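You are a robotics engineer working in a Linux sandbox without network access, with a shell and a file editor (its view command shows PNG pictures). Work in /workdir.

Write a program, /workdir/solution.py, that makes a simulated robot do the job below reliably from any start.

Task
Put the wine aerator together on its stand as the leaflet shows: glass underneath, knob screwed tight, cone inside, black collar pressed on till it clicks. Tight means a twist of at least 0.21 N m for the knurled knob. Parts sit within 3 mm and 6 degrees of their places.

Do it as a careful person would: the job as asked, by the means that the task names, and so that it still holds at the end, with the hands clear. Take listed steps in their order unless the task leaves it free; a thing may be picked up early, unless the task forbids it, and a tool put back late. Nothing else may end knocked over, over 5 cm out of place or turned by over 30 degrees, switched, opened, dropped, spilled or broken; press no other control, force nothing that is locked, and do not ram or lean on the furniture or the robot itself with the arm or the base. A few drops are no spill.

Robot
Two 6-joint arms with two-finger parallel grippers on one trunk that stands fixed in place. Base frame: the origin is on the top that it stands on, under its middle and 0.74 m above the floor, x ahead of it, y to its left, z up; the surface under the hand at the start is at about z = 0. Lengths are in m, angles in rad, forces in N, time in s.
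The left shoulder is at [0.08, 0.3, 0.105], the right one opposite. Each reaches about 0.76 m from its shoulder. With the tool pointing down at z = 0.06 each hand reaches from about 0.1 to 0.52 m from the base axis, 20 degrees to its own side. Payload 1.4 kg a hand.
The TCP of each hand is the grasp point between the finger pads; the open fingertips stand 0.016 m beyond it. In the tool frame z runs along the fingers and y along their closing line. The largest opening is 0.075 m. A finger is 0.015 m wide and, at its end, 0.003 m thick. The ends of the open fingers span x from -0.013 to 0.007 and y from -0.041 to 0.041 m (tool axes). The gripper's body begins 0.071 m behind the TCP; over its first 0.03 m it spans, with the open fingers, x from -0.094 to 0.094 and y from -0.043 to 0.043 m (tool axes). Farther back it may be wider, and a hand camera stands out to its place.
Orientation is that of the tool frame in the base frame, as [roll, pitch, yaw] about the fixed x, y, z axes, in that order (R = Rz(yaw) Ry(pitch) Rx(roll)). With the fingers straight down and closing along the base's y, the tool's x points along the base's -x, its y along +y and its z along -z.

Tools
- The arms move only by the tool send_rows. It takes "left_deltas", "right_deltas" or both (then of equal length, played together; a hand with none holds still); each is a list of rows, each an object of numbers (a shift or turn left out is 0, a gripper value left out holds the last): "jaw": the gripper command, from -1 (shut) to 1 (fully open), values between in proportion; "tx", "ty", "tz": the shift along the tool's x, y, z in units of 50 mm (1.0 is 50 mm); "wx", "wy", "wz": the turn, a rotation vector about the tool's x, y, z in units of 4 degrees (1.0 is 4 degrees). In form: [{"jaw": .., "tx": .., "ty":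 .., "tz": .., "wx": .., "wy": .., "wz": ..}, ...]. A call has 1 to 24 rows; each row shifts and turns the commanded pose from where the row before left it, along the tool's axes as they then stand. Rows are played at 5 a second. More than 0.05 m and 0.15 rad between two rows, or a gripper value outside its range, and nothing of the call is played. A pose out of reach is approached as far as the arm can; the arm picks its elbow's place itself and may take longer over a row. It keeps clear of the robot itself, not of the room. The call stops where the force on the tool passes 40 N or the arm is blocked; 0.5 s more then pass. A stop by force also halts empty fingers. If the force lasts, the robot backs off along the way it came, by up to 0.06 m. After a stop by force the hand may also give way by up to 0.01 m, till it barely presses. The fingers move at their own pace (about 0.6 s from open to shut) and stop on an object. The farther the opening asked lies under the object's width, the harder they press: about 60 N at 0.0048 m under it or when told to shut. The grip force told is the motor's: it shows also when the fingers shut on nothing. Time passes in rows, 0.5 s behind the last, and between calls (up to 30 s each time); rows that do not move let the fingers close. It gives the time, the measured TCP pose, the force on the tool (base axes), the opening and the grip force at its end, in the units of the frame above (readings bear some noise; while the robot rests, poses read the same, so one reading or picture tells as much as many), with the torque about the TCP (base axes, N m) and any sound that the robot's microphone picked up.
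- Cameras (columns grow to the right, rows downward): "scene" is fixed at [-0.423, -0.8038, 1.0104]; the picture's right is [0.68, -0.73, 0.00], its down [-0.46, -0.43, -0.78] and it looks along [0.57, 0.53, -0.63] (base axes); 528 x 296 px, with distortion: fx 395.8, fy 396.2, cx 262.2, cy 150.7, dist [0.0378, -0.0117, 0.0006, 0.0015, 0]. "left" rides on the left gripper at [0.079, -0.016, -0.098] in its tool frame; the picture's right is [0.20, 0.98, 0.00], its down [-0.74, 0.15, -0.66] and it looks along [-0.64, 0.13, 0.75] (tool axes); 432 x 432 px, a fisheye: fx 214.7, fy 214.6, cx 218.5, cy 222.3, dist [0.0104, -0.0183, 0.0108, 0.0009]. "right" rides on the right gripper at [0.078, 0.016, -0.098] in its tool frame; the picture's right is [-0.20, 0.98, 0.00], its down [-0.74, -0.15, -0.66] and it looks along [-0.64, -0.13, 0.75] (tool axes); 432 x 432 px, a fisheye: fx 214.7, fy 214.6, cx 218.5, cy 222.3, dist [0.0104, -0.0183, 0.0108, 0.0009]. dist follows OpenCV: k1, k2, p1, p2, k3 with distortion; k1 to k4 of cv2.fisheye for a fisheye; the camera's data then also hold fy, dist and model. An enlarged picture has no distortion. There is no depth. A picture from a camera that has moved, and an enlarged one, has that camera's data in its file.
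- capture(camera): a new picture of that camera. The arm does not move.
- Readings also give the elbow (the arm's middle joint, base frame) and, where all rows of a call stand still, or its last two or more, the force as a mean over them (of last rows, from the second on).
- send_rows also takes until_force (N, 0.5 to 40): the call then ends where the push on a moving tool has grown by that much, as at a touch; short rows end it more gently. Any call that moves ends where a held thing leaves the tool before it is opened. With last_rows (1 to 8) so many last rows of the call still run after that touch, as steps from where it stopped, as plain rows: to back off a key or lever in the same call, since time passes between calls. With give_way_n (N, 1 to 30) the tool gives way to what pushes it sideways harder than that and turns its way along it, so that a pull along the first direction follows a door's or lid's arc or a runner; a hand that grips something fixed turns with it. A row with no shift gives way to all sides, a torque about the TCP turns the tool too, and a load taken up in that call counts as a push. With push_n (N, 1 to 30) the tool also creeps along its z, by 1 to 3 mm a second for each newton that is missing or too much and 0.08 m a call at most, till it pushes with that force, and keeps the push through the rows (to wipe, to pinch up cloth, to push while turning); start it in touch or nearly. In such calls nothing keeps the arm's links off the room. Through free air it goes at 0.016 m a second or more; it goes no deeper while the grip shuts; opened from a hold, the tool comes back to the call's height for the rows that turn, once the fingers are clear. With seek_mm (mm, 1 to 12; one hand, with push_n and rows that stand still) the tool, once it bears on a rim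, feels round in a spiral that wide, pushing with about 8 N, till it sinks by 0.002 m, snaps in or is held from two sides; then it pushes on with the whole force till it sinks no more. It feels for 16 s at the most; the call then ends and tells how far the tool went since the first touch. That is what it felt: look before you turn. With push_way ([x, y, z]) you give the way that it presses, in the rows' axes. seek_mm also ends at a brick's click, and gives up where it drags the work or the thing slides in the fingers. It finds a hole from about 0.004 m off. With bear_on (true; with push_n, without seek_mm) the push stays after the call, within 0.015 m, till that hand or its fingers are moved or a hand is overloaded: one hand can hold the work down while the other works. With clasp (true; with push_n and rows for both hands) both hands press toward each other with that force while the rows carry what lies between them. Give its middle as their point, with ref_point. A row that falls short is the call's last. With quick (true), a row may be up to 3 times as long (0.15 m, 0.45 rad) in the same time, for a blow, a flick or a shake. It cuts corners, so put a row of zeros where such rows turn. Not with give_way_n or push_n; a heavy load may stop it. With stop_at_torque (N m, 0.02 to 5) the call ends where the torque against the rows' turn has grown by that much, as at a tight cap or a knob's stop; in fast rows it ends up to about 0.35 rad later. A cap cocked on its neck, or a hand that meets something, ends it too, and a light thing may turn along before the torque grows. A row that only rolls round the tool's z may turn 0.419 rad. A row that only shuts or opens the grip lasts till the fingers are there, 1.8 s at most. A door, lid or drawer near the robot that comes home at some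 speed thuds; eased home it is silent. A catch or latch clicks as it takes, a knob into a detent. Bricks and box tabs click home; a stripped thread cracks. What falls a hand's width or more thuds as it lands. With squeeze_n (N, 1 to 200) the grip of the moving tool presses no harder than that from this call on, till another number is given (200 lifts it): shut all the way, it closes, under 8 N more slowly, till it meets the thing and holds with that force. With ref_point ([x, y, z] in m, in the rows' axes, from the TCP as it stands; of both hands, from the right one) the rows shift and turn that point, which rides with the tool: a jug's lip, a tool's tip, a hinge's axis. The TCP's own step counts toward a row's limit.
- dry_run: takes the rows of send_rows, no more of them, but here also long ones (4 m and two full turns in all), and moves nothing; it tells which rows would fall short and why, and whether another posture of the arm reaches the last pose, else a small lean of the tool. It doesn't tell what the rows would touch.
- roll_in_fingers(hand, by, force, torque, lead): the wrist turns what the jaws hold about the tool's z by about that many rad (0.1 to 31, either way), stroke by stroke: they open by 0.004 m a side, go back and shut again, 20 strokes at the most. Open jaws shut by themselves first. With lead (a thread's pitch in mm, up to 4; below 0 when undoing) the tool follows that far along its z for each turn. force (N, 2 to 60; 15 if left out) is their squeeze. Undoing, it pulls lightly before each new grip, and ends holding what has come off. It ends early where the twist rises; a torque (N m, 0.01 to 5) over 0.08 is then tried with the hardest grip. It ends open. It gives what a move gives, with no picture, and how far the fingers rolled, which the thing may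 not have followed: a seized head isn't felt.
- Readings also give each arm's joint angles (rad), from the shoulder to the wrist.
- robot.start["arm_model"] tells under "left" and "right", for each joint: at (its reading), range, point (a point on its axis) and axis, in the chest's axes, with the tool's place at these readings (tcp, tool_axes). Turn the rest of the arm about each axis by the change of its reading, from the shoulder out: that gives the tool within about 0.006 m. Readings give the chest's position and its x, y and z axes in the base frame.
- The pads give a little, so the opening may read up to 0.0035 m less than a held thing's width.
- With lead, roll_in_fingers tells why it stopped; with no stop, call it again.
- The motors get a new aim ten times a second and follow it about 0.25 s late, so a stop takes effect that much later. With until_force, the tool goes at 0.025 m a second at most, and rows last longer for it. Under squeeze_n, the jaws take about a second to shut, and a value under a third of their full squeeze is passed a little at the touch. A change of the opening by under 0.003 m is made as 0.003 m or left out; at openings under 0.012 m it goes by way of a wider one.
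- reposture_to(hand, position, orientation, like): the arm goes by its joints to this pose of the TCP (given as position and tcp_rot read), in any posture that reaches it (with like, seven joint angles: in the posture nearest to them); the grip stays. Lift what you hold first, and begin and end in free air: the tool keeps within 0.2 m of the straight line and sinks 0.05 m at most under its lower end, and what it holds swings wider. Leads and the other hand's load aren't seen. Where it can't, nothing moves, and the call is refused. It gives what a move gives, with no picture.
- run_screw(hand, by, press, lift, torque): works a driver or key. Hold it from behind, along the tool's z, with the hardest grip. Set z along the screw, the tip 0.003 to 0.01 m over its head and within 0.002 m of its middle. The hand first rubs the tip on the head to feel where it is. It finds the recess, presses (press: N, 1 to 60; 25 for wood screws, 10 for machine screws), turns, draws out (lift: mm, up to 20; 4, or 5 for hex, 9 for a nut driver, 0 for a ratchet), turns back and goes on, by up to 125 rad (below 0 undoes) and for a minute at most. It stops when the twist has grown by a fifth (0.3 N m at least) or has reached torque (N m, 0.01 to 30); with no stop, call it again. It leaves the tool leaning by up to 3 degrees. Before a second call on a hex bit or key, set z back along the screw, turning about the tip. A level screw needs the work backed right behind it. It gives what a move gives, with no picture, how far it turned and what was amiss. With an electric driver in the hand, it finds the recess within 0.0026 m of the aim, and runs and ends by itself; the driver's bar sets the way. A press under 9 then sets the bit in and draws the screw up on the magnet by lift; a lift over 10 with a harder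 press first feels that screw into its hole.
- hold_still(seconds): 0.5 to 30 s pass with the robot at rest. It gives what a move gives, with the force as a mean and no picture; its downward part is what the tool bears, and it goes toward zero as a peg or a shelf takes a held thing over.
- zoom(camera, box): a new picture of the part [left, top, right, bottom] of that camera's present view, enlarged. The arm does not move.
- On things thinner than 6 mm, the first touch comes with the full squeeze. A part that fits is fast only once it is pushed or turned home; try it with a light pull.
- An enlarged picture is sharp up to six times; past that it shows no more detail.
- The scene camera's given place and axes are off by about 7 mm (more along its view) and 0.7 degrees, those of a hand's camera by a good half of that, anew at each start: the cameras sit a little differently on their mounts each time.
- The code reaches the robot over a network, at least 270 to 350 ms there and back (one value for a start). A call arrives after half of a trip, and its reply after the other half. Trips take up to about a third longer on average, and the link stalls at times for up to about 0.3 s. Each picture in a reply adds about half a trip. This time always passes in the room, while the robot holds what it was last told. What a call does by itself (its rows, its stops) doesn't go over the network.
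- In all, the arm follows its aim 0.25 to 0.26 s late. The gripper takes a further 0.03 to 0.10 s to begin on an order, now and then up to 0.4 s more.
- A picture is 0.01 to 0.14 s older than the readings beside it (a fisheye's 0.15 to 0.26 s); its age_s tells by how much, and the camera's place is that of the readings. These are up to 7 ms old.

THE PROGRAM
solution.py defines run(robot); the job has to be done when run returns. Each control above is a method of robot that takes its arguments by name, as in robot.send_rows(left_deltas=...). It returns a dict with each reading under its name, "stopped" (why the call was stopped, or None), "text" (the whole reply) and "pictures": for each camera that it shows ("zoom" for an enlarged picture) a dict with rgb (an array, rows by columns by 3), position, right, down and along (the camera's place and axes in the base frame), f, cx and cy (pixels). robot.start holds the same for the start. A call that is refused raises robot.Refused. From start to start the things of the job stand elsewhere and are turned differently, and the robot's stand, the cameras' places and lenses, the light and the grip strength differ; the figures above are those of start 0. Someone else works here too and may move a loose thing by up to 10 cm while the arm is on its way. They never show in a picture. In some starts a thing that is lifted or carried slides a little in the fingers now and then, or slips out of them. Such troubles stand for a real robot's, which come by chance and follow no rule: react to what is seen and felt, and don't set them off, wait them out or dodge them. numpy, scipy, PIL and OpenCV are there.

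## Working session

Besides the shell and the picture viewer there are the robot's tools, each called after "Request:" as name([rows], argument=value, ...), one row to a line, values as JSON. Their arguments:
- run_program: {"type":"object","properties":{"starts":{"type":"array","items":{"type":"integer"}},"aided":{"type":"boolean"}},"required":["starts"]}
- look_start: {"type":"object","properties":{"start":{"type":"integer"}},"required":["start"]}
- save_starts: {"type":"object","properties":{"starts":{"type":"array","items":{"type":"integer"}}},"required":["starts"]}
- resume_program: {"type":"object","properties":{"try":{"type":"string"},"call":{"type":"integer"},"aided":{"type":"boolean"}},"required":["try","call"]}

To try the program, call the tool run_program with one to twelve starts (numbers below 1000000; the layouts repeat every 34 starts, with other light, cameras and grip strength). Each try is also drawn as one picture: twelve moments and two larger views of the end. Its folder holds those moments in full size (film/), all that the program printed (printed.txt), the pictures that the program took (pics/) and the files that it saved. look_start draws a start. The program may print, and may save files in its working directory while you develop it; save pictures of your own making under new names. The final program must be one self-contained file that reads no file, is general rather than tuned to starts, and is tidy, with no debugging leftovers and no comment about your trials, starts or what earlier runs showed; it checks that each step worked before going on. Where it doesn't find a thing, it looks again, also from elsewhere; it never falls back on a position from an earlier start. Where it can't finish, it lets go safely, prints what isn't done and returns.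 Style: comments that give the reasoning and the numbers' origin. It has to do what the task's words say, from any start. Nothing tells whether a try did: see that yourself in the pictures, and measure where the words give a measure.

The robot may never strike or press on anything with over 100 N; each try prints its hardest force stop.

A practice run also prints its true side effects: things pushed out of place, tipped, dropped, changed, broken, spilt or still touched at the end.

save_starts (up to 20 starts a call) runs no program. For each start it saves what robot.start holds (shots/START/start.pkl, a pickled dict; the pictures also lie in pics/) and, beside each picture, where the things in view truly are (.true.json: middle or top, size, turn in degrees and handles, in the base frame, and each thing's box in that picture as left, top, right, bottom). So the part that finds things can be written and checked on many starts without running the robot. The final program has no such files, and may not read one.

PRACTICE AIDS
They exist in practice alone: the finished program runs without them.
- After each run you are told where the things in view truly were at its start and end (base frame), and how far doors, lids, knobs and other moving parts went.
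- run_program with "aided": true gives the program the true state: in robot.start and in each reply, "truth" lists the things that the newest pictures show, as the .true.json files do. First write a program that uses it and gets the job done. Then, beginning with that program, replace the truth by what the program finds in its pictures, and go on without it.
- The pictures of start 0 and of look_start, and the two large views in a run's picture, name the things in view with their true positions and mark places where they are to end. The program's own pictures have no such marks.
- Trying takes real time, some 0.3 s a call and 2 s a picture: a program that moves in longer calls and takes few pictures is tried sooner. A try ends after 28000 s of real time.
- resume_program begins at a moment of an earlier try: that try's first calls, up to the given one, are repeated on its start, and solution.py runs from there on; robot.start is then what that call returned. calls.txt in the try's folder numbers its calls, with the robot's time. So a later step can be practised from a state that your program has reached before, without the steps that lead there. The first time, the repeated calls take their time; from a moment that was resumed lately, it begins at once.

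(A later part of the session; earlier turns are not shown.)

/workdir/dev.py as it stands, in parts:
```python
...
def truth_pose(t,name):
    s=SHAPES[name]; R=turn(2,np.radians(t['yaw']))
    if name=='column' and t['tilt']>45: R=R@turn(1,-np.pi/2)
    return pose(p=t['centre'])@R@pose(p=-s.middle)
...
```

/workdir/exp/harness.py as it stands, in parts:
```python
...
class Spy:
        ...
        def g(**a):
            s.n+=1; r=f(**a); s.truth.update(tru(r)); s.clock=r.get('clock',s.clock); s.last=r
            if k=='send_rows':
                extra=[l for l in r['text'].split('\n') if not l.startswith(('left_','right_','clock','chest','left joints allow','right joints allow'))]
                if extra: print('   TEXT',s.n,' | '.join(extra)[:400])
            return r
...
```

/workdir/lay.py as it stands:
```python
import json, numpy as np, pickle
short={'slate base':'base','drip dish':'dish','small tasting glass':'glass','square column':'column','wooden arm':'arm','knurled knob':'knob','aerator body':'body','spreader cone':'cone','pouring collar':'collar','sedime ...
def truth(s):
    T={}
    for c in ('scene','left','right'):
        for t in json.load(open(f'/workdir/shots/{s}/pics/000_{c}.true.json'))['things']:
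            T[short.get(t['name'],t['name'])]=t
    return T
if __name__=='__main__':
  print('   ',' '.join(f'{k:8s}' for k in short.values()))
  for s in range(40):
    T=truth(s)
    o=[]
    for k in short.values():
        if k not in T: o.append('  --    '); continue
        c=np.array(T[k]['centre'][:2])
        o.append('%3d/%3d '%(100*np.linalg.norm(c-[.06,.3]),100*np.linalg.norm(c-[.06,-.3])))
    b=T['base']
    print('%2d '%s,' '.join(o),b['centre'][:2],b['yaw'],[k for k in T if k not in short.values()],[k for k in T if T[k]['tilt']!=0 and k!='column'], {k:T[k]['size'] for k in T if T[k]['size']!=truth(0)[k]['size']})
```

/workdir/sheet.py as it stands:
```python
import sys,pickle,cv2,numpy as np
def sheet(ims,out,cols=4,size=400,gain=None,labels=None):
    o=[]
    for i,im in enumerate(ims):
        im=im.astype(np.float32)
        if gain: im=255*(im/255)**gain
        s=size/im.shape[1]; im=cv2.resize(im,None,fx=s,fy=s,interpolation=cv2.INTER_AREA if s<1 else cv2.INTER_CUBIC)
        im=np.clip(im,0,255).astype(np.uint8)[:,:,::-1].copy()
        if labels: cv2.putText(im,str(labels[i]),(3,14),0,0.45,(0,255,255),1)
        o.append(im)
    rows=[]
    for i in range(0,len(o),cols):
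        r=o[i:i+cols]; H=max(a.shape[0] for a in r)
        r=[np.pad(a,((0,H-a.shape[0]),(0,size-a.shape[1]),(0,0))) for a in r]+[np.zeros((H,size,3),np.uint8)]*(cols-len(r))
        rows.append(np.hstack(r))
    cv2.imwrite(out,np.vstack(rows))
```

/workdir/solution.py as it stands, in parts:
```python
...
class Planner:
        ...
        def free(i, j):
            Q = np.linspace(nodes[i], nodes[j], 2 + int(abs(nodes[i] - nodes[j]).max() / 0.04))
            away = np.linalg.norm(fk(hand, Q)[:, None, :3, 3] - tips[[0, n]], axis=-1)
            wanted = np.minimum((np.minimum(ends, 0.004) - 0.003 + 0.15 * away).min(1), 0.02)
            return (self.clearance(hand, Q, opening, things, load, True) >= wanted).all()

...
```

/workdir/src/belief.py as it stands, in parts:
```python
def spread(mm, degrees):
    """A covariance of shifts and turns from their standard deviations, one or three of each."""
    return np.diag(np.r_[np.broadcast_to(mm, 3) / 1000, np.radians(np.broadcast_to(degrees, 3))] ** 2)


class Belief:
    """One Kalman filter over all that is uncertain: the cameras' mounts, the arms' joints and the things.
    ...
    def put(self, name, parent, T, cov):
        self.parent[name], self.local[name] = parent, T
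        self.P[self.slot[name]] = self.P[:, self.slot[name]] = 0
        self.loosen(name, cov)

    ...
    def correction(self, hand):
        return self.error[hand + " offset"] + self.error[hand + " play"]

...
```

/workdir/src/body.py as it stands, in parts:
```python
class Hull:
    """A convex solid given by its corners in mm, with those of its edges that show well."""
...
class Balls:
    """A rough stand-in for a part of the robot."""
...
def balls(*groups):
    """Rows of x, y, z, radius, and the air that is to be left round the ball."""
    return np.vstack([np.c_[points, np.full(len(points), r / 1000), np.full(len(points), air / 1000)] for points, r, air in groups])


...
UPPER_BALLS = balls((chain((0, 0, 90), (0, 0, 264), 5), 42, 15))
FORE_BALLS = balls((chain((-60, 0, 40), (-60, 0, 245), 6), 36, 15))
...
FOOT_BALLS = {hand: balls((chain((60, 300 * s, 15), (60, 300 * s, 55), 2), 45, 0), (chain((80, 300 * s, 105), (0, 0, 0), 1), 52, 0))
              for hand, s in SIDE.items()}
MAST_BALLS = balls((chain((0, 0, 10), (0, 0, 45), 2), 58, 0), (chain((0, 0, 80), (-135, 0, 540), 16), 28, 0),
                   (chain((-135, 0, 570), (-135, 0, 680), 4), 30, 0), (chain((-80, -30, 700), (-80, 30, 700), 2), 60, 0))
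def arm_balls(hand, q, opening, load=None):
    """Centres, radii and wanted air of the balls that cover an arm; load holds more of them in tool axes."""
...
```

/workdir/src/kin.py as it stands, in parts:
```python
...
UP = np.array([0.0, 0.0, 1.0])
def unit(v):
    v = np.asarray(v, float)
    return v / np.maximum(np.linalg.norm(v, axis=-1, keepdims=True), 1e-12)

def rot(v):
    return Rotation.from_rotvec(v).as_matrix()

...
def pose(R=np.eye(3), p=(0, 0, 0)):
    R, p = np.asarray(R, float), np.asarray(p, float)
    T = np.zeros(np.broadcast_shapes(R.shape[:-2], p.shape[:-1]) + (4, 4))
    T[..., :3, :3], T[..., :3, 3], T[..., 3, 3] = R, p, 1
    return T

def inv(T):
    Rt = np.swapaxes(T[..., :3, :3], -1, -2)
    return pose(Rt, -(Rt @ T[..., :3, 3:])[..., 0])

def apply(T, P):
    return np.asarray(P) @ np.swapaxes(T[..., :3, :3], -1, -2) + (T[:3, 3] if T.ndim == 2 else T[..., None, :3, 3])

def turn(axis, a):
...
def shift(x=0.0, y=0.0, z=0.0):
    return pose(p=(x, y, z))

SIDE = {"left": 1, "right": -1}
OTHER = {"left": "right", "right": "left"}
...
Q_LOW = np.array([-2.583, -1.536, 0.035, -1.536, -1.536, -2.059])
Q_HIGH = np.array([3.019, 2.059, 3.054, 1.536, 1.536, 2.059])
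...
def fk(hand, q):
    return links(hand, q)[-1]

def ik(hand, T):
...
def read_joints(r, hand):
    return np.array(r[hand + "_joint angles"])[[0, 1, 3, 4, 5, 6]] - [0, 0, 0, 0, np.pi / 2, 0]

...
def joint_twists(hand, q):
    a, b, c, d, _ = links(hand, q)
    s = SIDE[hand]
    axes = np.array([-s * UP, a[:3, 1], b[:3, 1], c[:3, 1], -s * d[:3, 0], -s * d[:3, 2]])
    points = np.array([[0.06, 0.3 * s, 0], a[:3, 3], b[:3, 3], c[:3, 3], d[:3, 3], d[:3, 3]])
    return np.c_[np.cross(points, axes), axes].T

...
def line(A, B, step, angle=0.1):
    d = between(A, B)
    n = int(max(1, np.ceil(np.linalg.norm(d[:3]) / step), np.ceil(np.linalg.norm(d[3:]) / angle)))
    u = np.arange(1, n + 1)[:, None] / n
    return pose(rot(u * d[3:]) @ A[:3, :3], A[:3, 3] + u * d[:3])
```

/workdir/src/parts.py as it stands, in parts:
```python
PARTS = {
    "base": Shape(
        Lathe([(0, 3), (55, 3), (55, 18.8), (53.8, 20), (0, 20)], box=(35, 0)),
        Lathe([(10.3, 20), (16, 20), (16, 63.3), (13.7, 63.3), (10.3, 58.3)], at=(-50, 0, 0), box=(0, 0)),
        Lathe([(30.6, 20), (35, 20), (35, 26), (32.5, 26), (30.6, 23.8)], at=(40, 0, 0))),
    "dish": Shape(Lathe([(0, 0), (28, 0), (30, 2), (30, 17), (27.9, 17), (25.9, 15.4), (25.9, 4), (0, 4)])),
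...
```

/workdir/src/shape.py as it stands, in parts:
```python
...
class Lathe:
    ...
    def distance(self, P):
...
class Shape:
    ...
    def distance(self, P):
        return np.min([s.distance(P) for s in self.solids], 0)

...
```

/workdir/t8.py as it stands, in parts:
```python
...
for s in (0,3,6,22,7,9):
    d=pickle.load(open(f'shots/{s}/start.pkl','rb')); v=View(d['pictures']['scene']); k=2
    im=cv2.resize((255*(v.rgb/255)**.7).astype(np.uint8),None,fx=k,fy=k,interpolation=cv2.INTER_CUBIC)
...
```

View /workdir/tmp/a.png

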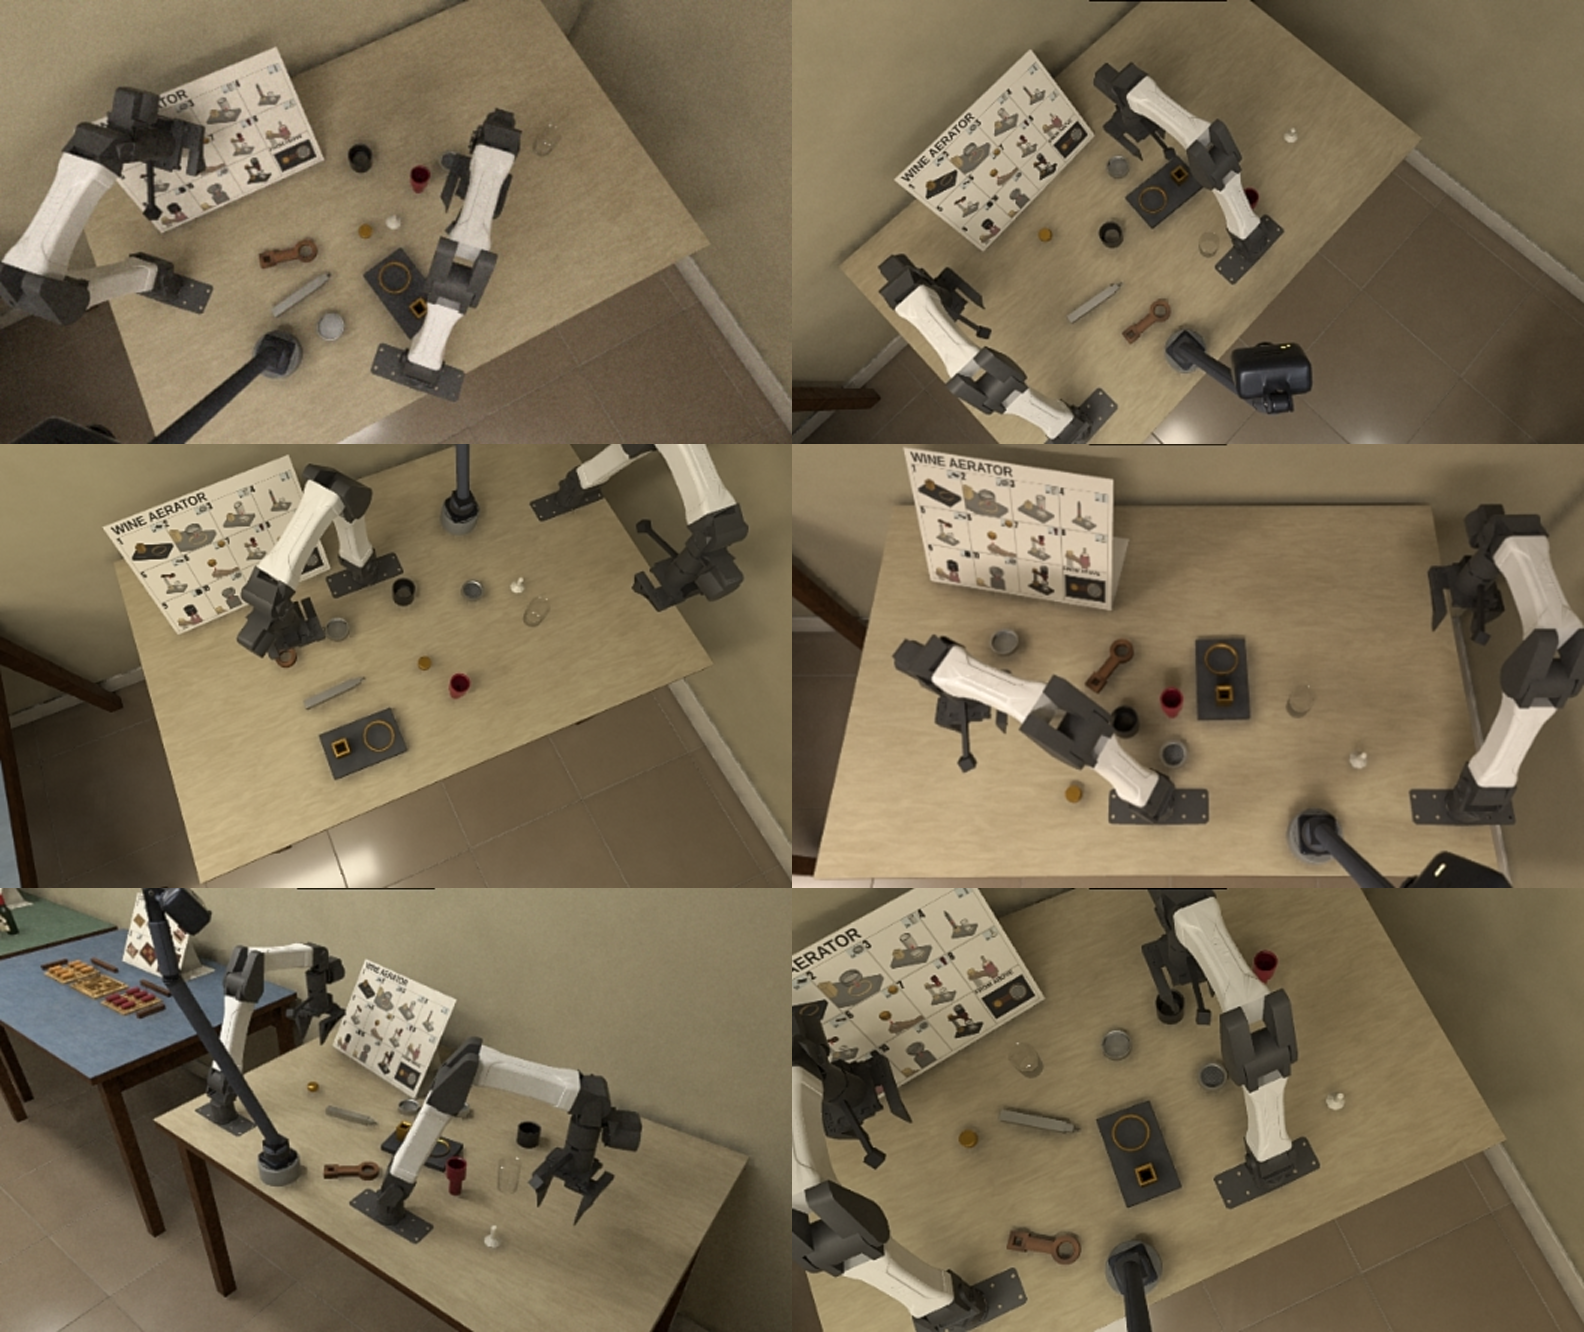

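```bash
cd /workdir && cp -r src tmp/src_old && cat > src/spec.py <<'E'

BOARD = [(-210, -96.5, 0), (210, -96.5, 0), (210, 38, 265), (-210, 38, 265)]
SHAPES = {**PARTS, "leaflet": Shape(Hull(BOARD + [(-210, 96.5, 0), (210, 96.5, 0)], list(zip(BOARD, np.roll(BOARD, 1, 0)))))}

PLAY, DRIFT = 0.002, 0.004


@dataclasses.dataclass
class Step:
    """How a part is held and where it goes; lengths in mm."""
    on: str            # the part that takes it
    seat: tuple        # its place in that part's frame
    depth: float       # how far above the seat it is clear of that part
    bites: list        # where the pads go: the point between them, the part's width there, and turns about its axis in degrees
    pad: float         # how far beyond the TCP such a point lies
    squeeze: float     # N
    ways: int = 0      # in how many turns about its axis it looks the same; 0 for a round one


STEPS = {
    "dish": Step("base", (40, 0, 20), 6, [((0, 0, 15), 60, [0])], 10, 30),
    "glass": Step("dish", (0, 0, 4), 13, [((0, 0, 48), 49.6, [0])], 2, 20),
    "column": Step("base", (-50, 0, 20), 43.3, [((0, 0, 90), 20, [0]), ((0, 0, 115), 20, [0])], 11, 60, 4),
    "arm": Step("column", (0, 0, 130), 29, [((0, 0, 12), 34, [0, 180]), ((35, 0, 11.5), 23.8, [0, 180]),
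                                            ((90, 0, 12), 51.2, [-40, -20, 0, 20, 40, 140, 160, 180, 200, 220])], 10, 50, 1),
    "knob": Step("column", (0, 0, 153), 6, [((0, 0, 14), 32, [0])], 9, 40),
    "body": Step("arm", (90, 0, -33.8), 50.2, [((0, 0, 70), 46, [0])], 4, 40),
    "cone": Step("body", (0, 0, 54), 32, [((0, 0, 39), 11.2, [0])], 9, 20),
    "collar": Step("body", (0, 0, 78.5), 20.5, [((0, 0, 24), 56.2, [0])], 2, 60),
    "sieve": Step("collar", (0, 0, 32.1), 11.9, [((0, 0, 21), 56.6, [0])], 10, 30),
}
KNOB_HOME, PITCH = 0.1463, 0.00125
TIGHT = 0.38
PRESS = 32
STIFFNESS = np.array([80, 80, 80, 10, 10, 7])
STAND_OFF = 0.075
GOOD_FIT = 0.18
MOUNT = {"left": pose(rot([-0.5997, -0.488, 1.3037]), [0.0786, -0.0163, -0.0973]),
         "right": pose(rot([-0.515, -0.6325, 1.6898]), [0.0787, 0.0163, -0.0985])}
HOVER = 0.018


def seat_of(name):
    return shift(*np.array(STEPS[name].seat) / 1000)


def play_of(name, mm, degrees):
    """A covariance for a part's pose; a round part's turn about its axis means nothing and is left alone."""
    return spread(mm, degrees * np.array([1, 1, name not in STEPS or STEPS[name].ways > 0]))
E
cat > src/plan.py <<'E'

@dataclasses.dataclass
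class Grip:
    """A way to hold a part."""
    hand: str
    tool: np.ndarray   # the tool's pose in the part's frame
    width: float
    cost: float = 0.0

    @property
    def opening(self):
        """Coming in, the jaws leave 9 mm a side for what is not known of the part's place."""
        return min(self.width + 0.018, 0.075)

    @property
    def parting(self):
        """Letting go, 6 mm a side will do, and 4 mm on the cone's stem."""
        return min(self.width + (0.012 if self.width > 0.015 else 0.008), 0.075)


@dataclasses.dataclass
class Visit:
    """How a hand comes to a part, or leaves it, at one place."""
    cost: float
    grip: Grip
    spin: np.ndarray = None   # a turn about the part's axis under which it looks the same
    way: np.ndarray = None    # from the grip to where the open jaws are clear of it


def cheapest(options):
    return min((option for option in options if np.isfinite(option.cost)), key=lambda option: option.cost, default=None)


def spins(name):
    n = STEPS[name].ways or 36
    return turn(2, np.arange(n) * 2 * np.pi / n)


def grips(name, steep=False):
    """The jaws close across the part's axis and lean about their closing line.

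    With a positive lean the camera is low and sees under the part; about 30 degrees is best for that, and for the
    wrist's reach over the stand. Steep leans are for a part that lies on its side."""
    step = STEPS[name]
    leans = (-55, -42, -30, -18, -5, 10, 20, 28, 36, 44, 52, 60) + ((-85, -70, 48, 68, 76, 88) if steep else ())
    for k, (bite, width, turns) in enumerate(step.bites):
        for a, lean, hand in itertools.product(np.radians(turns), leans, SIDE):
            tool = shift(*np.array(bite) / 1000) @ turn(2, a) @ turn(1, np.pi - np.radians(lean)) @ shift(z=-step.pad / 1000)
            yield Grip(hand, tool, width / 1000, 0.4 * k + abs(np.sin(a)) + abs(lean - 30) / 60)


def moved_by(T, way):
    return pose(p=way) @ T


def push_bias(hand, q, point, force):
    """By how much the soft joints' aim has to lead for the tool to bear straight down at a point."""
    return joint_twists(hand, q).T @ np.r_[-force * UP, np.cross(point, -force * UP)] / STIFFNESS


def outside(hull, P):
    """How far points lie outside a convex outline on the table."""
    return (P[..., :2] @ hull.equations[:, :2].T + hull.equations[:, 2]).max(-1)


class Planner:
    """Finds grips and paths that are in reach and keep clear of all that the belief holds."""

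    def __init__(self, belief, opening):
        self.belief, self.opening = belief, opening
        self.rest = {hand: belief.joints[hand] for hand in SIDE}
        around = np.array([unit(v) for v in itertools.product((-1, 0, 1), repeat=2)])
        robot = np.vstack([MAST_BALLS[:, :4], *(np.column_stack(arm_balls(hand, self.rest[hand], 0.075)[:2]) for hand in SIDE)])
        plates = [(0.06 + x, 0.3 * s + y) for x in (-0.035, 0.035) for y in (-0.1, 0.1) for s in (1, -1)]
        self.free = ConvexHull(np.vstack([(robot[:, None, :2] + robot[:, None, 3:] * around).reshape(-1, 2), plates]))
        self.table = None

    def map_room(self):
        """Walls may be near, but none runs between the robot and the things; between the things there is table."""
        things = self.things()
        feet = {name: apply(T, SHAPES[name].skin)[:, :2] for name, T in things.items()}
        self.free = ConvexHull(np.vstack([self.free.points, *feet.values()]))
        self.table = ConvexHull(np.vstack([*feet.values(), [(0.06, -0.2), (0.06, 0.2)]]))

    def solve(self, hand, T):
        """The joints as they are to read for a true tool pose, and their margin to the limits."""
        q, margin = ik(hand, T)
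        q = q - self.belief.correction(hand)
        return q, np.minimum(margin + 0.03, np.minimum(q - Q_LOW, Q_HIGH - q).min(-1))

    def things(self, without=()):
        b = self.belief
        return {name: b.pose(name) for name in SHAPES if name in b.local and name not in without and b.parent[name] not in SIDE}

    def clearance(self, hand, Q, opening, things, other_joints, load=None):
        """For each row of joints: the least room beyond the wanted air, up to 0.03 m, and the reach out of known space."""
        P, radii, air = arm_balls(hand, Q + self.belief.correction(hand), opening, load)
        gap = P[..., 2].copy()
        need = radii + air
        for name, T in things.items():
            shape = SHAPES[name]
            near = np.linalg.norm(P - apply(T, shape.middle), axis=-1) < shape.radius + need + 0.03
            if near.any():
                gap[near] = np.minimum(gap[near], shape.distance(apply(inv(T), P[near])) - (0.015 if name == "leaflet" else 0))
        other = OTHER[hand]
        centres, r, _ = arm_balls(other, other_joints, 0.075)
        fixed = np.vstack([MAST_BALLS[:12, :4], FOOT_BALLS[other][:, :4], np.c_[centres, r + 0.02][r > 0.01]])
        big = radii > 0.0025
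        gap[:, big] = np.minimum(gap[:, big], Balls(fixed[:, :3], fixed[:, 3]).distance(P[:, big]))
        own = len(UPPER_BALLS) + len(FORE_BALLS)
        gap[:, own:] = np.minimum(gap[:, own:], Balls(FOOT_BALLS[hand][:, :3], FOOT_BALLS[hand][:, 3]).distance(P[:, own:]))
        for k in range(len(UPPER_BALLS)):
            gap[:, own + 2:] = np.minimum(gap[:, own + 2:], np.linalg.norm(P[:, own + 2:] - P[:, k:k + 1], axis=-1) - radii[k])
        return np.minimum((gap - need).min(-1), 0.03), np.maximum(outside(self.free, P[:, big]) + radii[big], 0).max(-1)

    def cost(self, hand, stations, opening, things):
        """What speaks against each of several series of tool poses; infinite where one is out of reach or collides."""
        Q, margin = self.solve(hand, stations)
        margin = margin.min(0)
        cost = 3 * np.maximum(0.3 - margin, 0) + 0.5 * abs(Q[0, :, 4]) + 0.15 * abs(Q[0, :, 5])
        cost[margin < 0.05] = np.inf
        room, over = np.ones(len(cost)), np.zeros(len(cost))
        for rows in Q:
            ok = np.isfinite(cost)
            if not ok.any():
                break
            r, o = self.clearance(hand, rows[ok], opening, things, self.rest[OTHER[hand]])
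            room[ok], over[ok] = np.minimum(room[ok], r), np.maximum(over[ok], o)
            cost[(room < 0) | (over > 0.12)] = np.inf
        return cost + 100 * np.maximum(0.004 - room, 0) + 12 * over

    def visit(self, name, grip, T, rise, opening, turns=None, extra=None):
        """The best way to have the part at pose T in this grip, with room to raise it and for the open jaws to come or go.

        The jaws come along their own line; where the arm lacks the reach for that, from above or level."""
        turns = spins(name) if turns is None else turns
        tool = T @ turns @ grip.tool
        things = {**self.things(), name: T}
        cost = self.cost(grip.hand, np.array([moved_by(tool, u * rise * UP) for u in (0, 0.5, 1)]), opening, things)
        cost += 0 if extra is None else extra(tool)
        best = np.argsort(cost)[:min(8, np.isfinite(cost).sum())]
        back = -tool[best, :3, 2]
        options = []
        for k, way in enumerate((back, 0.7 * unit(0.2 * back + UP), unit(back * [1, 1, 0.25]))):
            stations = np.array([moved_by(tool[best], u * STAND_OFF * way) for u in (0.3, 0.6, 1)])
            total = grip.cost + cost[best] + 0.5 * self.cost(grip.hand, stations, opening, things) + 0.5 * k
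            options += [Visit(c, grip, turns[i], STAND_OFF * w) for c, i, w in zip(total, best, way)]
        return cheapest(options) or Visit(np.inf, grip)

    def take(self, name, grip):
        """How to pick a part up where it is; from a seat it has to come all the way out."""
        rise = 0.03 if self.belief.parent[name] is None else STEPS[name].depth / 1000 + HOVER
        return self.visit(name, grip, self.belief.pose(name), rise, grip.opening)

    def give(self, name, grip):
        """How to set a part into its seat, with the seat's mouth in the camera's view and, for the collar, room to press."""
        step = STEPS[name]
        T = self.belief.pose(step.on) @ seat_of(name)
        mouth = T[:3, 3] + step.depth / 1000 * UP

        def extra(tool):
            ray = unit(apply(inv(moved_by(tool, (step.depth / 1000 + 0.004) * UP) @ MOUNT[grip.hand]), mouth[None])[:, 0])
            cost = 10 * np.maximum(np.arccos(ray[:, 2]) - 0.7, 0)
            if name == "collar":
                Q = self.solve(grip.hand, tool)[0]
                Q = Q + [push_bias(grip.hand, q, mouth, PRESS) for q in Q]
                cost += 20 * np.maximum(0.05 - np.minimum(Q - Q_LOW, Q_HIGH - Q).min(-1), 0)
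            return cost

        return self.visit(name, grip, T, step.depth / 1000 + HOVER, grip.parting, extra=extra)

    def relay(self, name, takes, gives):
        """A free place on the table where one grip can set the part down and another can take it up again."""
        shape, things = SHAPES[name], self.things([name])
        lies = shift(z=0.01) @ turn(1, -np.pi / 2) if name == "column" else np.eye(4)
        lies = pose(p=-apply(lies, shape.middle) * [1, 1, 0]) @ lies
        rng = np.random.default_rng(0)
        poses = pose(p=rng.uniform([0.05, -0.7, 0], [0.6, 0.7, 0], (4000, 3))) @ turn(2, rng.uniform(0, 2 * np.pi, 4000)) @ lies
        P = apply(poses, shape.skin)
        robot = np.vstack([MAST_BALLS[:2], *FOOT_BALLS.values()])
        room = np.min([Balls(robot[:, :3], robot[:, 3] + 0.05).distance(P), *(SHAPES[n].distance(apply(inv(T), P)) for n, T in things.items())], (0, 2))
        good = np.nonzero((room > 0.03) & (outside(self.table, P).max(1) < 0))[0][:400 if STEPS[name].ways else 80]
        poses, total, chosen = poses[good], 8 * np.maximum(0.08 - room[good], 0), []
        for visits in (takes, gives):
            visits = [v for hand in SIDE for v in sorted((v for v in visits if v.grip.hand == hand), key=lambda v: v.cost)[:8]]
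            costs = []
            for v in visits:
                tool = (poses[:, None] @ spins(name)[::1 if STEPS[name].ways else 2] @ v.grip.tool).reshape(-1, 4, 4)
                stations = np.array([tool, moved_by(tool, 0.03 * UP), moved_by(tool, -STAND_OFF * tool[:, :3, 2])])
                costs.append(v.cost + self.cost(v.grip.hand, stations, v.grip.opening, things).reshape(len(poses), -1).min(1))
            total = total + np.min(costs, 0)
            chosen.append([visits[i] for i in np.argmin(costs, 0)])
        for i in np.argsort(total)[:min(10, np.isfinite(total).sum())]:
            take = chosen[0][i]
            give = self.visit(name, take.grip, poses[i], 0.03, take.grip.opening)
            if np.isfinite(give.cost):
                return total[i], take, poses[i], give
        return np.inf, None, None, None

    def plan(self, name, held=None):
        """How to take a part, and how to set it down: in its seat, or at a pose on the table to be taken anew."""
        lying = name == "column" or self.belief.pose(name)[2, 2] < 0.7
        takes = [Visit(0, held)] if held else [self.take(name, grip) for grip in grips(name, lying)]
        takes = [take for take in takes if np.isfinite(take.cost)]
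        pairs = [(take.cost + give.cost, take, None, give) for take in takes for give in [self.give(name, take.grip)]]
        best = min(pairs, key=lambda plan: plan[0], default=(np.inf,))
        if best[0] > 9 and takes:
            gives = [give for grip in grips(name, name == "column") if np.isfinite((give := self.give(name, grip)).cost)]
            if gives:
                detour = self.relay(name, takes, gives)
                best = detour if detour[0] + 3 < best[0] else best
        self.last = best[0]
        return best[1:] if np.isfinite(best[0]) else None

    def strokes(self):
        """The grip, the arrival and half the arc for turning the knob; 100 degrees at most, for the wrist's sake."""
        step = np.radians(5)
        turns, things = turn(2, np.arange(72) * step), self.things()
        options = []
        for grip in grips("knob"):
            ends = [self.belief.pose("column") @ shift(z=z) for z in (KNOB_HOME, seat_of("knob")[2, 3])]
            cost = self.cost(grip.hand, np.array([T @ turns @ grip.tool for T in ends]), grip.parting, {n: T for n, T in things.items() if n != "knob"})
            for half in (10, 8, 6, 4, 3):
                worst = np.max([np.roll(cost, k) for k in range(-half, half + 1)], 0)
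                if np.isfinite(worst.min()):
                    visit = self.visit("knob", grip, ends[1], 0, grip.opening, turns[[worst.argmin()]])
                    visit.cost, visit.half = visit.cost + worst.min() + 16 / half, half * step
                    options.append(visit)
        return cheapest(options)

    def choose_rest(self, hand):
        """A high pose for the idle arm, far from the stand and inside the space that is known to be free."""
        Q = np.array([[yaw, *bend, 0, 0] for yaw in np.radians(np.arange(-60, 91, 15)) for bend in ((-0.15, 1.25, 1.2), (-0.15, 0.85, 1.3))])
        room, over = self.clearance(hand, Q, 0.075, self.things(), self.rest[OTHER[hand]])
        P = arm_balls(hand, Q, 0.075)[0][:, len(UPPER_BALLS):]
        far = np.linalg.norm(P - self.belief.pose("base")[:3, 3] - 0.25 * UP, axis=-1).min(1)
        cost = 100 * (0.03 - room) + 12 * over + 5 * np.maximum(0.4 - far, 0) + 0.2 * abs(Q[:, 0]) - 0.3 * Q[:, 2]
        self.rest[hand] = Q[cost.argmin()]

    def path(self, hand, start, goal, opening, load=None):
        """Joint waypoints from start to goal by way of raised or drawn-in poses, or None."""
        things, other = self.things(), self.belief.joints[OTHER[hand]]

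        def vias(q):
            T = fk(hand, q)
            inward = np.r_[[0.06, 0.3 * SIDE[hand]] - T[:2, 3], 0]
            moves = [z * UP + pull * unit(inward) for z in (0.03, 0.07, 0.13, 0.22, 0.32) for pull in (0, np.linalg.norm(inward) - 0.27)]
            high = [[q[0], -0.15, 1.25, 1.2, 0, 0], [q[0], -0.15, 0.85, 1.3, 0, 0]]
            return [q, *np.clip(ik(hand, moved_by(T, moves))[0], Q_LOW + 0.06, Q_HIGH - 0.06), *high]

        nodes = np.array(vias(start) + vias(goal))
        n = len(nodes) // 2
        ends, over = self.clearance(hand, nodes[[0, n]], opening, things, other, load)
        tips = fk(hand, nodes)[:, :3, 3]

        @functools.cache
        def leg(i, j):
            """The room asked for grows from what there is at the ends to 20 mm on the way."""
            Q = np.linspace(nodes[i], nodes[j], 2 + int(abs(nodes[i] - nodes[j]).max() / 0.04))
            away = np.linalg.norm(fk(hand, Q)[:, None, :3, 3] - tips[[0, n]], axis=-1)
            wanted = np.minimum((np.minimum(ends, 0.004) - 0.003 + 0.15 * away).min(1), 0.02)
            room, out = self.clearance(hand, Q, opening, things, other, load)
            return out.max() if (room >= wanted).all() else np.inf

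        def length(way):
            return np.linalg.norm(np.diff(tips[way], axis=0), axis=1).sum() + 0.05 * abs(np.diff(nodes[way], axis=0)).sum()

        ways = sorted(([0, i, n + j, n] for i in range(n) for j in range(n)), key=length)
        for limit, way in itertools.product(over.max() + np.array([0.02, 0.06, 0.15]), ways):
            if all(i == j or leg(i, j) < limit for i, j in (way[:2], way[2:], way[1:3])):
                return nodes[list(dict.fromkeys(way))]
        return None
E
cat > t9.py <<'E'
from dev import *
import lay,time,sys
def world(s,jiggle=None):
    T=lay.truth(s)
    for k in (s+34,s-34):
        if 0<=k<40: T={**lay.truth(k),**T}
    r=pickle.load(open(f'shots/{s}/start.pkl','rb'))
    b=Belief()
    for h in SIDE: b.joints[h]=read_joints(r,h)
    for n,t in T.items(): b.put(n,None,truth_pose(t,n),spread(0,0))
    if s==13: b.put('sieve',None,shift(.40,-.35),spread(0,0))
    if s==25: b.put('body',None,shift(.35,-.32),spread(0,0))
    return b
def lean(g): return np.degrees(np.arctan2(np.cross(g.tool[:3,1],g.tool[:3,2])[2],-g.tool[2,2]))*-1
def simulate(s,verbose=False):
    b=world(s); op={'left':.075,'right':.075}; p=Planner(b,op); o=[]; t0=time.time(); p.map_room()
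    def go(h,q,name=None,tag=''):
        load=None if name is None else balls((apply(b.local[name],SHAPES[name].skin),3,4))
        if p.path(h,b.joints[h],q,op[h],load) is None: o.append('NOPATH'+tag)
        b.joints[h]=q
    for h in SIDE: p.choose_rest(h)
    o.append('rest %d/%d'%tuple(np.degrees(p.rest[h][0]).round() for h in SIDE))
    def room(h):
        if abs(b.joints[OTHER[h]]-p.rest[OTHER[h]]).max()>.1: go(OTHER[h],p.rest[OTHER[h]],tag='rest')
    for name,st in STEPS.items():
        for k in range(3):
            plan=p.plan(name)
            if plan is None: o.append('FAIL '+name); break
            take,spot,give=plan; g=take.grip; h=g.hand; room(h); op[h]=g.opening
            T=b.pose(name)@take.spin@g.tool; go(h,p.solve(h,moved_by(T,take.way))[0],tag='take')
            b.joints[h]=p.solve(h,moved_by(T,.03*UP))[0]; op[h]=g.width; b.put(name,h,inv(g.tool),spread(0,0))
            G=(b.pose(st.on)@seat_of(name) if spot is None else spot); T=G@give.spin@g.tool
            go(h,p.solve(h,moved_by(T,UP*(st.depth/1000+HOVER if spot is None else .03)))[0],name,'give')
            b.put(name,None,G,spread(0,0)); b.joints[h]=p.solve(h,moved_by(T,give.way))[0]; op[h]=g.parting
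            o.append('%s%s%+d%s %.1f'%('' if spot is None else '~',h[0],lean(g),'' if name!='arm' else 'bmr'[int(round(g.width*1000))!=34 and 1+(g.width>.04)],p.last))
            if spot is None: break
        b.put(name,st.on,seat_of(name),spread(0,0))
        if name=='knob':
            v=p.strokes()
            if v is None: o.append('NOSTROKE')
            else:
                h=v.grip.hand; room(h); o.append('(%s%+d %d %.1f)'%(h[0],lean(v.grip),2*np.degrees(v.half),v.cost)); op[h]=v.grip.opening
                go(h,p.solve(h,moved_by(b.pose(name)@v.spin@v.grip.tool,v.way))[0],tag='knob')
    for h in SIDE: room(h)
    print('%2d'%s,' | '.join(o),'%.0fs'%(time.time()-t0),flush=True)
if __name__=='__main__':
  for s in [int(a) for a in sys.argv[1:]] or range(34): simulate(s)
E
export OMP_NUM_THREADS=1 OPENBLAS_NUM_THREADS=1; (python t9.py $(seq 0 16) > tmp/o1 2>&1 &  python t9.py $(seq 17 33) > tmp/o2 2>&1; wait); cat tmp/o1 tmp/o2
```

```text
 0 rest -15/-15 | l+9 1.3 | r+27 0.7 | l+76 5.2 | l+20m 3.6 | r+36 0.5 | (l+36 100 2.3) | l+36 0.5 | r+36 1.0 | r+36 1.3 | NOPATHtake | l+44 0.8 4s
 1 rest 15/90 | r+9 1.3 | r+44 3.5 | ~r+88 7.1 | l+59 6.1 | r+27r 8.5 | FAIL knob | (l+59 59 3.6) | l+52 1.1 | l+52 1.0 | ~l+27 2.8 | r+36 2.9 | FAIL sieve 7s
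 2 rest -15/0 | l+9 1.4 | r+27 0.6 | l+76 3.9 | ~l+9b 1.7 | r+36b 1.1 | l+36 0.5 | (l+36 100 2.3) | r+36 1.2 | l+44 0.8 | ~r-17 2.1 | r+36 0.6 | r+44 0.7 9s
 3 rest -15/0 | l+9 1.1 | r+27 0.7 | ~l+88 5.7 | r+59 5.1 | r+44r 3.8 | l+27 1.2 | (r+36 100 2.3) | l+36 0.7 | l+44 1.1 | r+36 0.6 | r+36 2.2 5s
 4 rest -15/0 | l+9 1.1 | l+27 0.7 | l+68 6.9 | l+27m 4.0 | l+27 0.5 | (l+36 100 2.3) | r+36 0.7 | l+36 0.7 | r+36 0.7 | r+36 1.4 4s
 5 rest -15/0 | l+9 1.2 | r+36 0.7 | l+76 4.5 | l-29b 4.5 | r+27 0.5 | (r+36 100 2.2) | l+36 0.5 | r+36 1.0 | r+36 0.7 | l+44 0.7 4s
 6 rest 0/-15 | l+9 1.1 | l+36 0.7 | l+76 4.3 | ~l+27b 2.9 | r+36b 1.3 | r+36 0.5 | (r+36 100 2.2) | r+27 1.7 | l+36 0.9 | r+36 1.7 | l+44 1.0 6s
 7 rest 0/-15 | l-17 3.6 | r+27 0.8 | l+76 5.6 | l+27r 4.7 | r+27 0.5 | (r+36 100 2.3) | r+36 1.3 | l+36 0.4 | r+36 1.8 | r+36 0.8 4s
 8 rest -30/0 | l+9 1.1 | r+27 0.6 | l+59 7.0 | l+36r 5.1 | l+27 0.5 | (r+36 100 2.3) | r+36 0.5 | l+36 0.5 | r+36 0.6 | r+36 0.8 3s
 9 rest 0/90 | r+9 1.1 | NOPATHgive | l+59 1.6 | FAIL column | ~r+20b 4.3 | r+27r 5.2 | r+27 1.0 | (r+27 100 3.2) | ~r+9 2.8 | NOPATHgive | l+59 1.3 | r+36 1.9 | r+36 1.4 | r+36 1.6 7s
10 rest 0/0 | l-17 5.2 | r+27 0.7 | ~l+88 6.7 | r+59 5.8 | l+27b 0.7 | l+27 0.5 | (r+36 100 2.3) | r+36 0.9 | l+36 2.3 | r+36 0.6 | r+44 1.6 4s
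11 rest 0/-15 | l+9 1.8 | r+36 1.1 | l+76 4.8 | ~l+9b 2.8 | r+44b 2.2 | r+27 0.6 | (r+27 100 2.5) | r+36 1.9 | r+36 1.5 | l+44 0.8 | r+44 0.7 5s
12 rest -60/0 | l-17 3.5 | l+27 0.6 | l-54 7.6 | l+27b 2.0 | l+27 1.5 | (r+52 100 2.6) | l+36 2.0 | l+36 0.5 | l+36 1.3 | l-42 6.7 4s
13 rest -15/0 | l+9 2.0 | r+27 0.6 | l+76 6.3 | l+27b 1.2 | r+36 0.5 | (l+36 100 2.4) | l+36 0.5 | l+44 0.7 | r+36 1.3 | r+44 1.4 4s
14 rest 0/-15 | l+9 1.3 | l+44 1.1 | r-54 5.0 | r+27b 1.6 | l+36 1.0 | (r+36 100 2.3) | r+27 1.4 | r+27 1.1 | r+36 2.1 | l+44 0.7 4s
15 rest 0/0 | l-17 3.8 | l+36 0.8 | l+76 4.1 | l+27b 2.2 | r+27 0.5 | (r+36 100 2.3) | l+52 1.3 | r+27 1.2 | l+44 0.9 | r+36 1.5 5s
16 rest -15/0 | l+9 1.1 | r+27 0.8 | l+59 6.3 | r+44r 3.5 | r+36 0.4 | (l+36 100 2.2) | l+36 0.5 | r+36 0.6 | l+36 0.6 | l+44 0.9 4s
17 rest 0/-30 | r+9 1.1 | l+27 0.6 | l+76 4.5 | l+44r 5.3 | l+27 0.6 | (l+36 100 2.3) | r+27 2.1 | r+36 2.4 | r+36 1.4 | r+36 2.8 4s
18 rest 0/45 | r+9 2.1 | r+36 0.7 | r+76 4.9 | r+27r 6.6 | r+36 0.5 | (r+44 100 2.5) | r+36 0.5 | r+36 0.5 | NOPATHtake | ~l+44 1.3 | r+36 0.6 | r+44 0.7 5s
19 rest 0/-60 | r+9 2.0 | r+27 1.5 | l+88 4.6 | r+36r 8.1 | r+36 1.4 | (l+52 100 2.7) | l+59 1.9 | r+27 2.0 | r+36 2.2 | r+36 2.6 3s
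20 rest 0/0 | l+9 1.1 | l+36 0.9 | l+76 3.8 | r+27r 3.6 | l+36 0.4 | (l+36 100 2.4) | l+36 0.7 | NOPATHgive | l+44 1.0 | r+36 1.5 | r+36 1.6 5s
21 rest -15/0 | r+9 1.3 | r+27 0.6 | l+76 4.8 | l+27b 4.5 | l+36 0.5 | (l+36 100 2.2) | l+36 0.5 | r+36 0.6 | r+36 2.7 | r+44 1.5 5s
22 rest -15/0 | l+9 1.1 | l+27 1.0 | l+59 5.7 | ~l+20b 2.3 | l+27b 1.3 | r+27 0.8 | (l+36 100 2.3) | r+36 0.6 | r+36 0.6 | r+36 1.5 | r+44 0.7 6s
23 rest 0/-30 | l-17 4.3 | r+27 1.4 | l+76 4.1 | r+36b 2.0 | l+36 0.5 | (r+36 100 2.2) | r+27 1.2 | l+52 1.0 | r+36 1.8 | r+36 0.8 4s
24 rest -15/0 | l+9 1.2 | l+27 0.6 | l+59 5.0 | r+44r 5.2 | r+44 0.8 | (l+36 100 2.2) | l+44 1.3 | l+36 0.5 | l+36 0.6 | r+44 2.2 4s
25 rest -15/0 | l+9 1.9 | l+27 0.6 | l+76 4.7 | l+36b 2.1 | r+36 0.4 | (l+36 100 2.3) | r+36 1.2 | r+36 0.5 | r+44 0.8 | l+44 0.7 3s
26 rest -15/-30 | l+9 1.2 | r+36 1.4 | r-54 6.4 | l+36b 2.6 | r+27 0.6 | (r+27 100 2.5) | l+36 0.6 | r+36 1.0 | r+36 0.6 | r+36 1.0 3s
27 rest -15/0 | l+9 1.1 | r+27 0.6 | l+76 4.1 | ~l-4b 1.8 | r+27b 0.4 | r+36 0.5 | (l+36 100 2.3) | l+36 0.6 | r+36 0.4 | l+36 0.5 | r+44 2.5 5s
28 rest -15/-15 | r+9 1.4 | r+27 1.8 | l+76 4.9 | l+27b 2.1 | l+36 0.4 | (l+36 100 2.2) | r+36 0.7 | r+36 0.5 | l+36 0.6 | l+44 0.8 4s
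29 rest -45/0 | l+9 1.9 | r+52 1.2 | FAIL column | l+44r 6.0 | r+44 0.8 | (r+36 100 2.3) | r+44 0.8 | l+36 2.1 | r+44 1.5 | r+52 1.3 4s
30 rest 0/-15 | r+9 1.4 | l+27 0.6 | l+76 4.2 | ~l+9b 2.2 | l+27b 1.6 | l+36 0.5 | (l+36 100 2.3) | l+44 0.8 | l+52 1.1 | l+44 0.9 | r+44 3.5 5s
31 rest -15/0 | l+9 1.1 | r+27 1.9 | l+76 4.7 | l+44b 3.1 | r+27 1.1 | (l+36 100 2.2) | l+36 0.8 | r+36 0.6 | l+36 0.6 | l+44 1.0 4s
32 rest -30/0 | l+9 1.3 | r+27 0.7 | l+76 6.9 | l+27m 4.0 | l+27 0.5 | (r+36 100 2.2) | l+36 0.6 | l+36 0.4 | l+44 1.0 | l+36 0.7 4s
33 rest -30/0 | l+9 1.8 | l+27 0.7 | l+76 6.6 | l+27m 3.8 | r+36 0.4 | (r+44 100 2.5) | r+44 2.0 | r+44 0.7 | l+36 0.7 | l+36 0.8 5s
```

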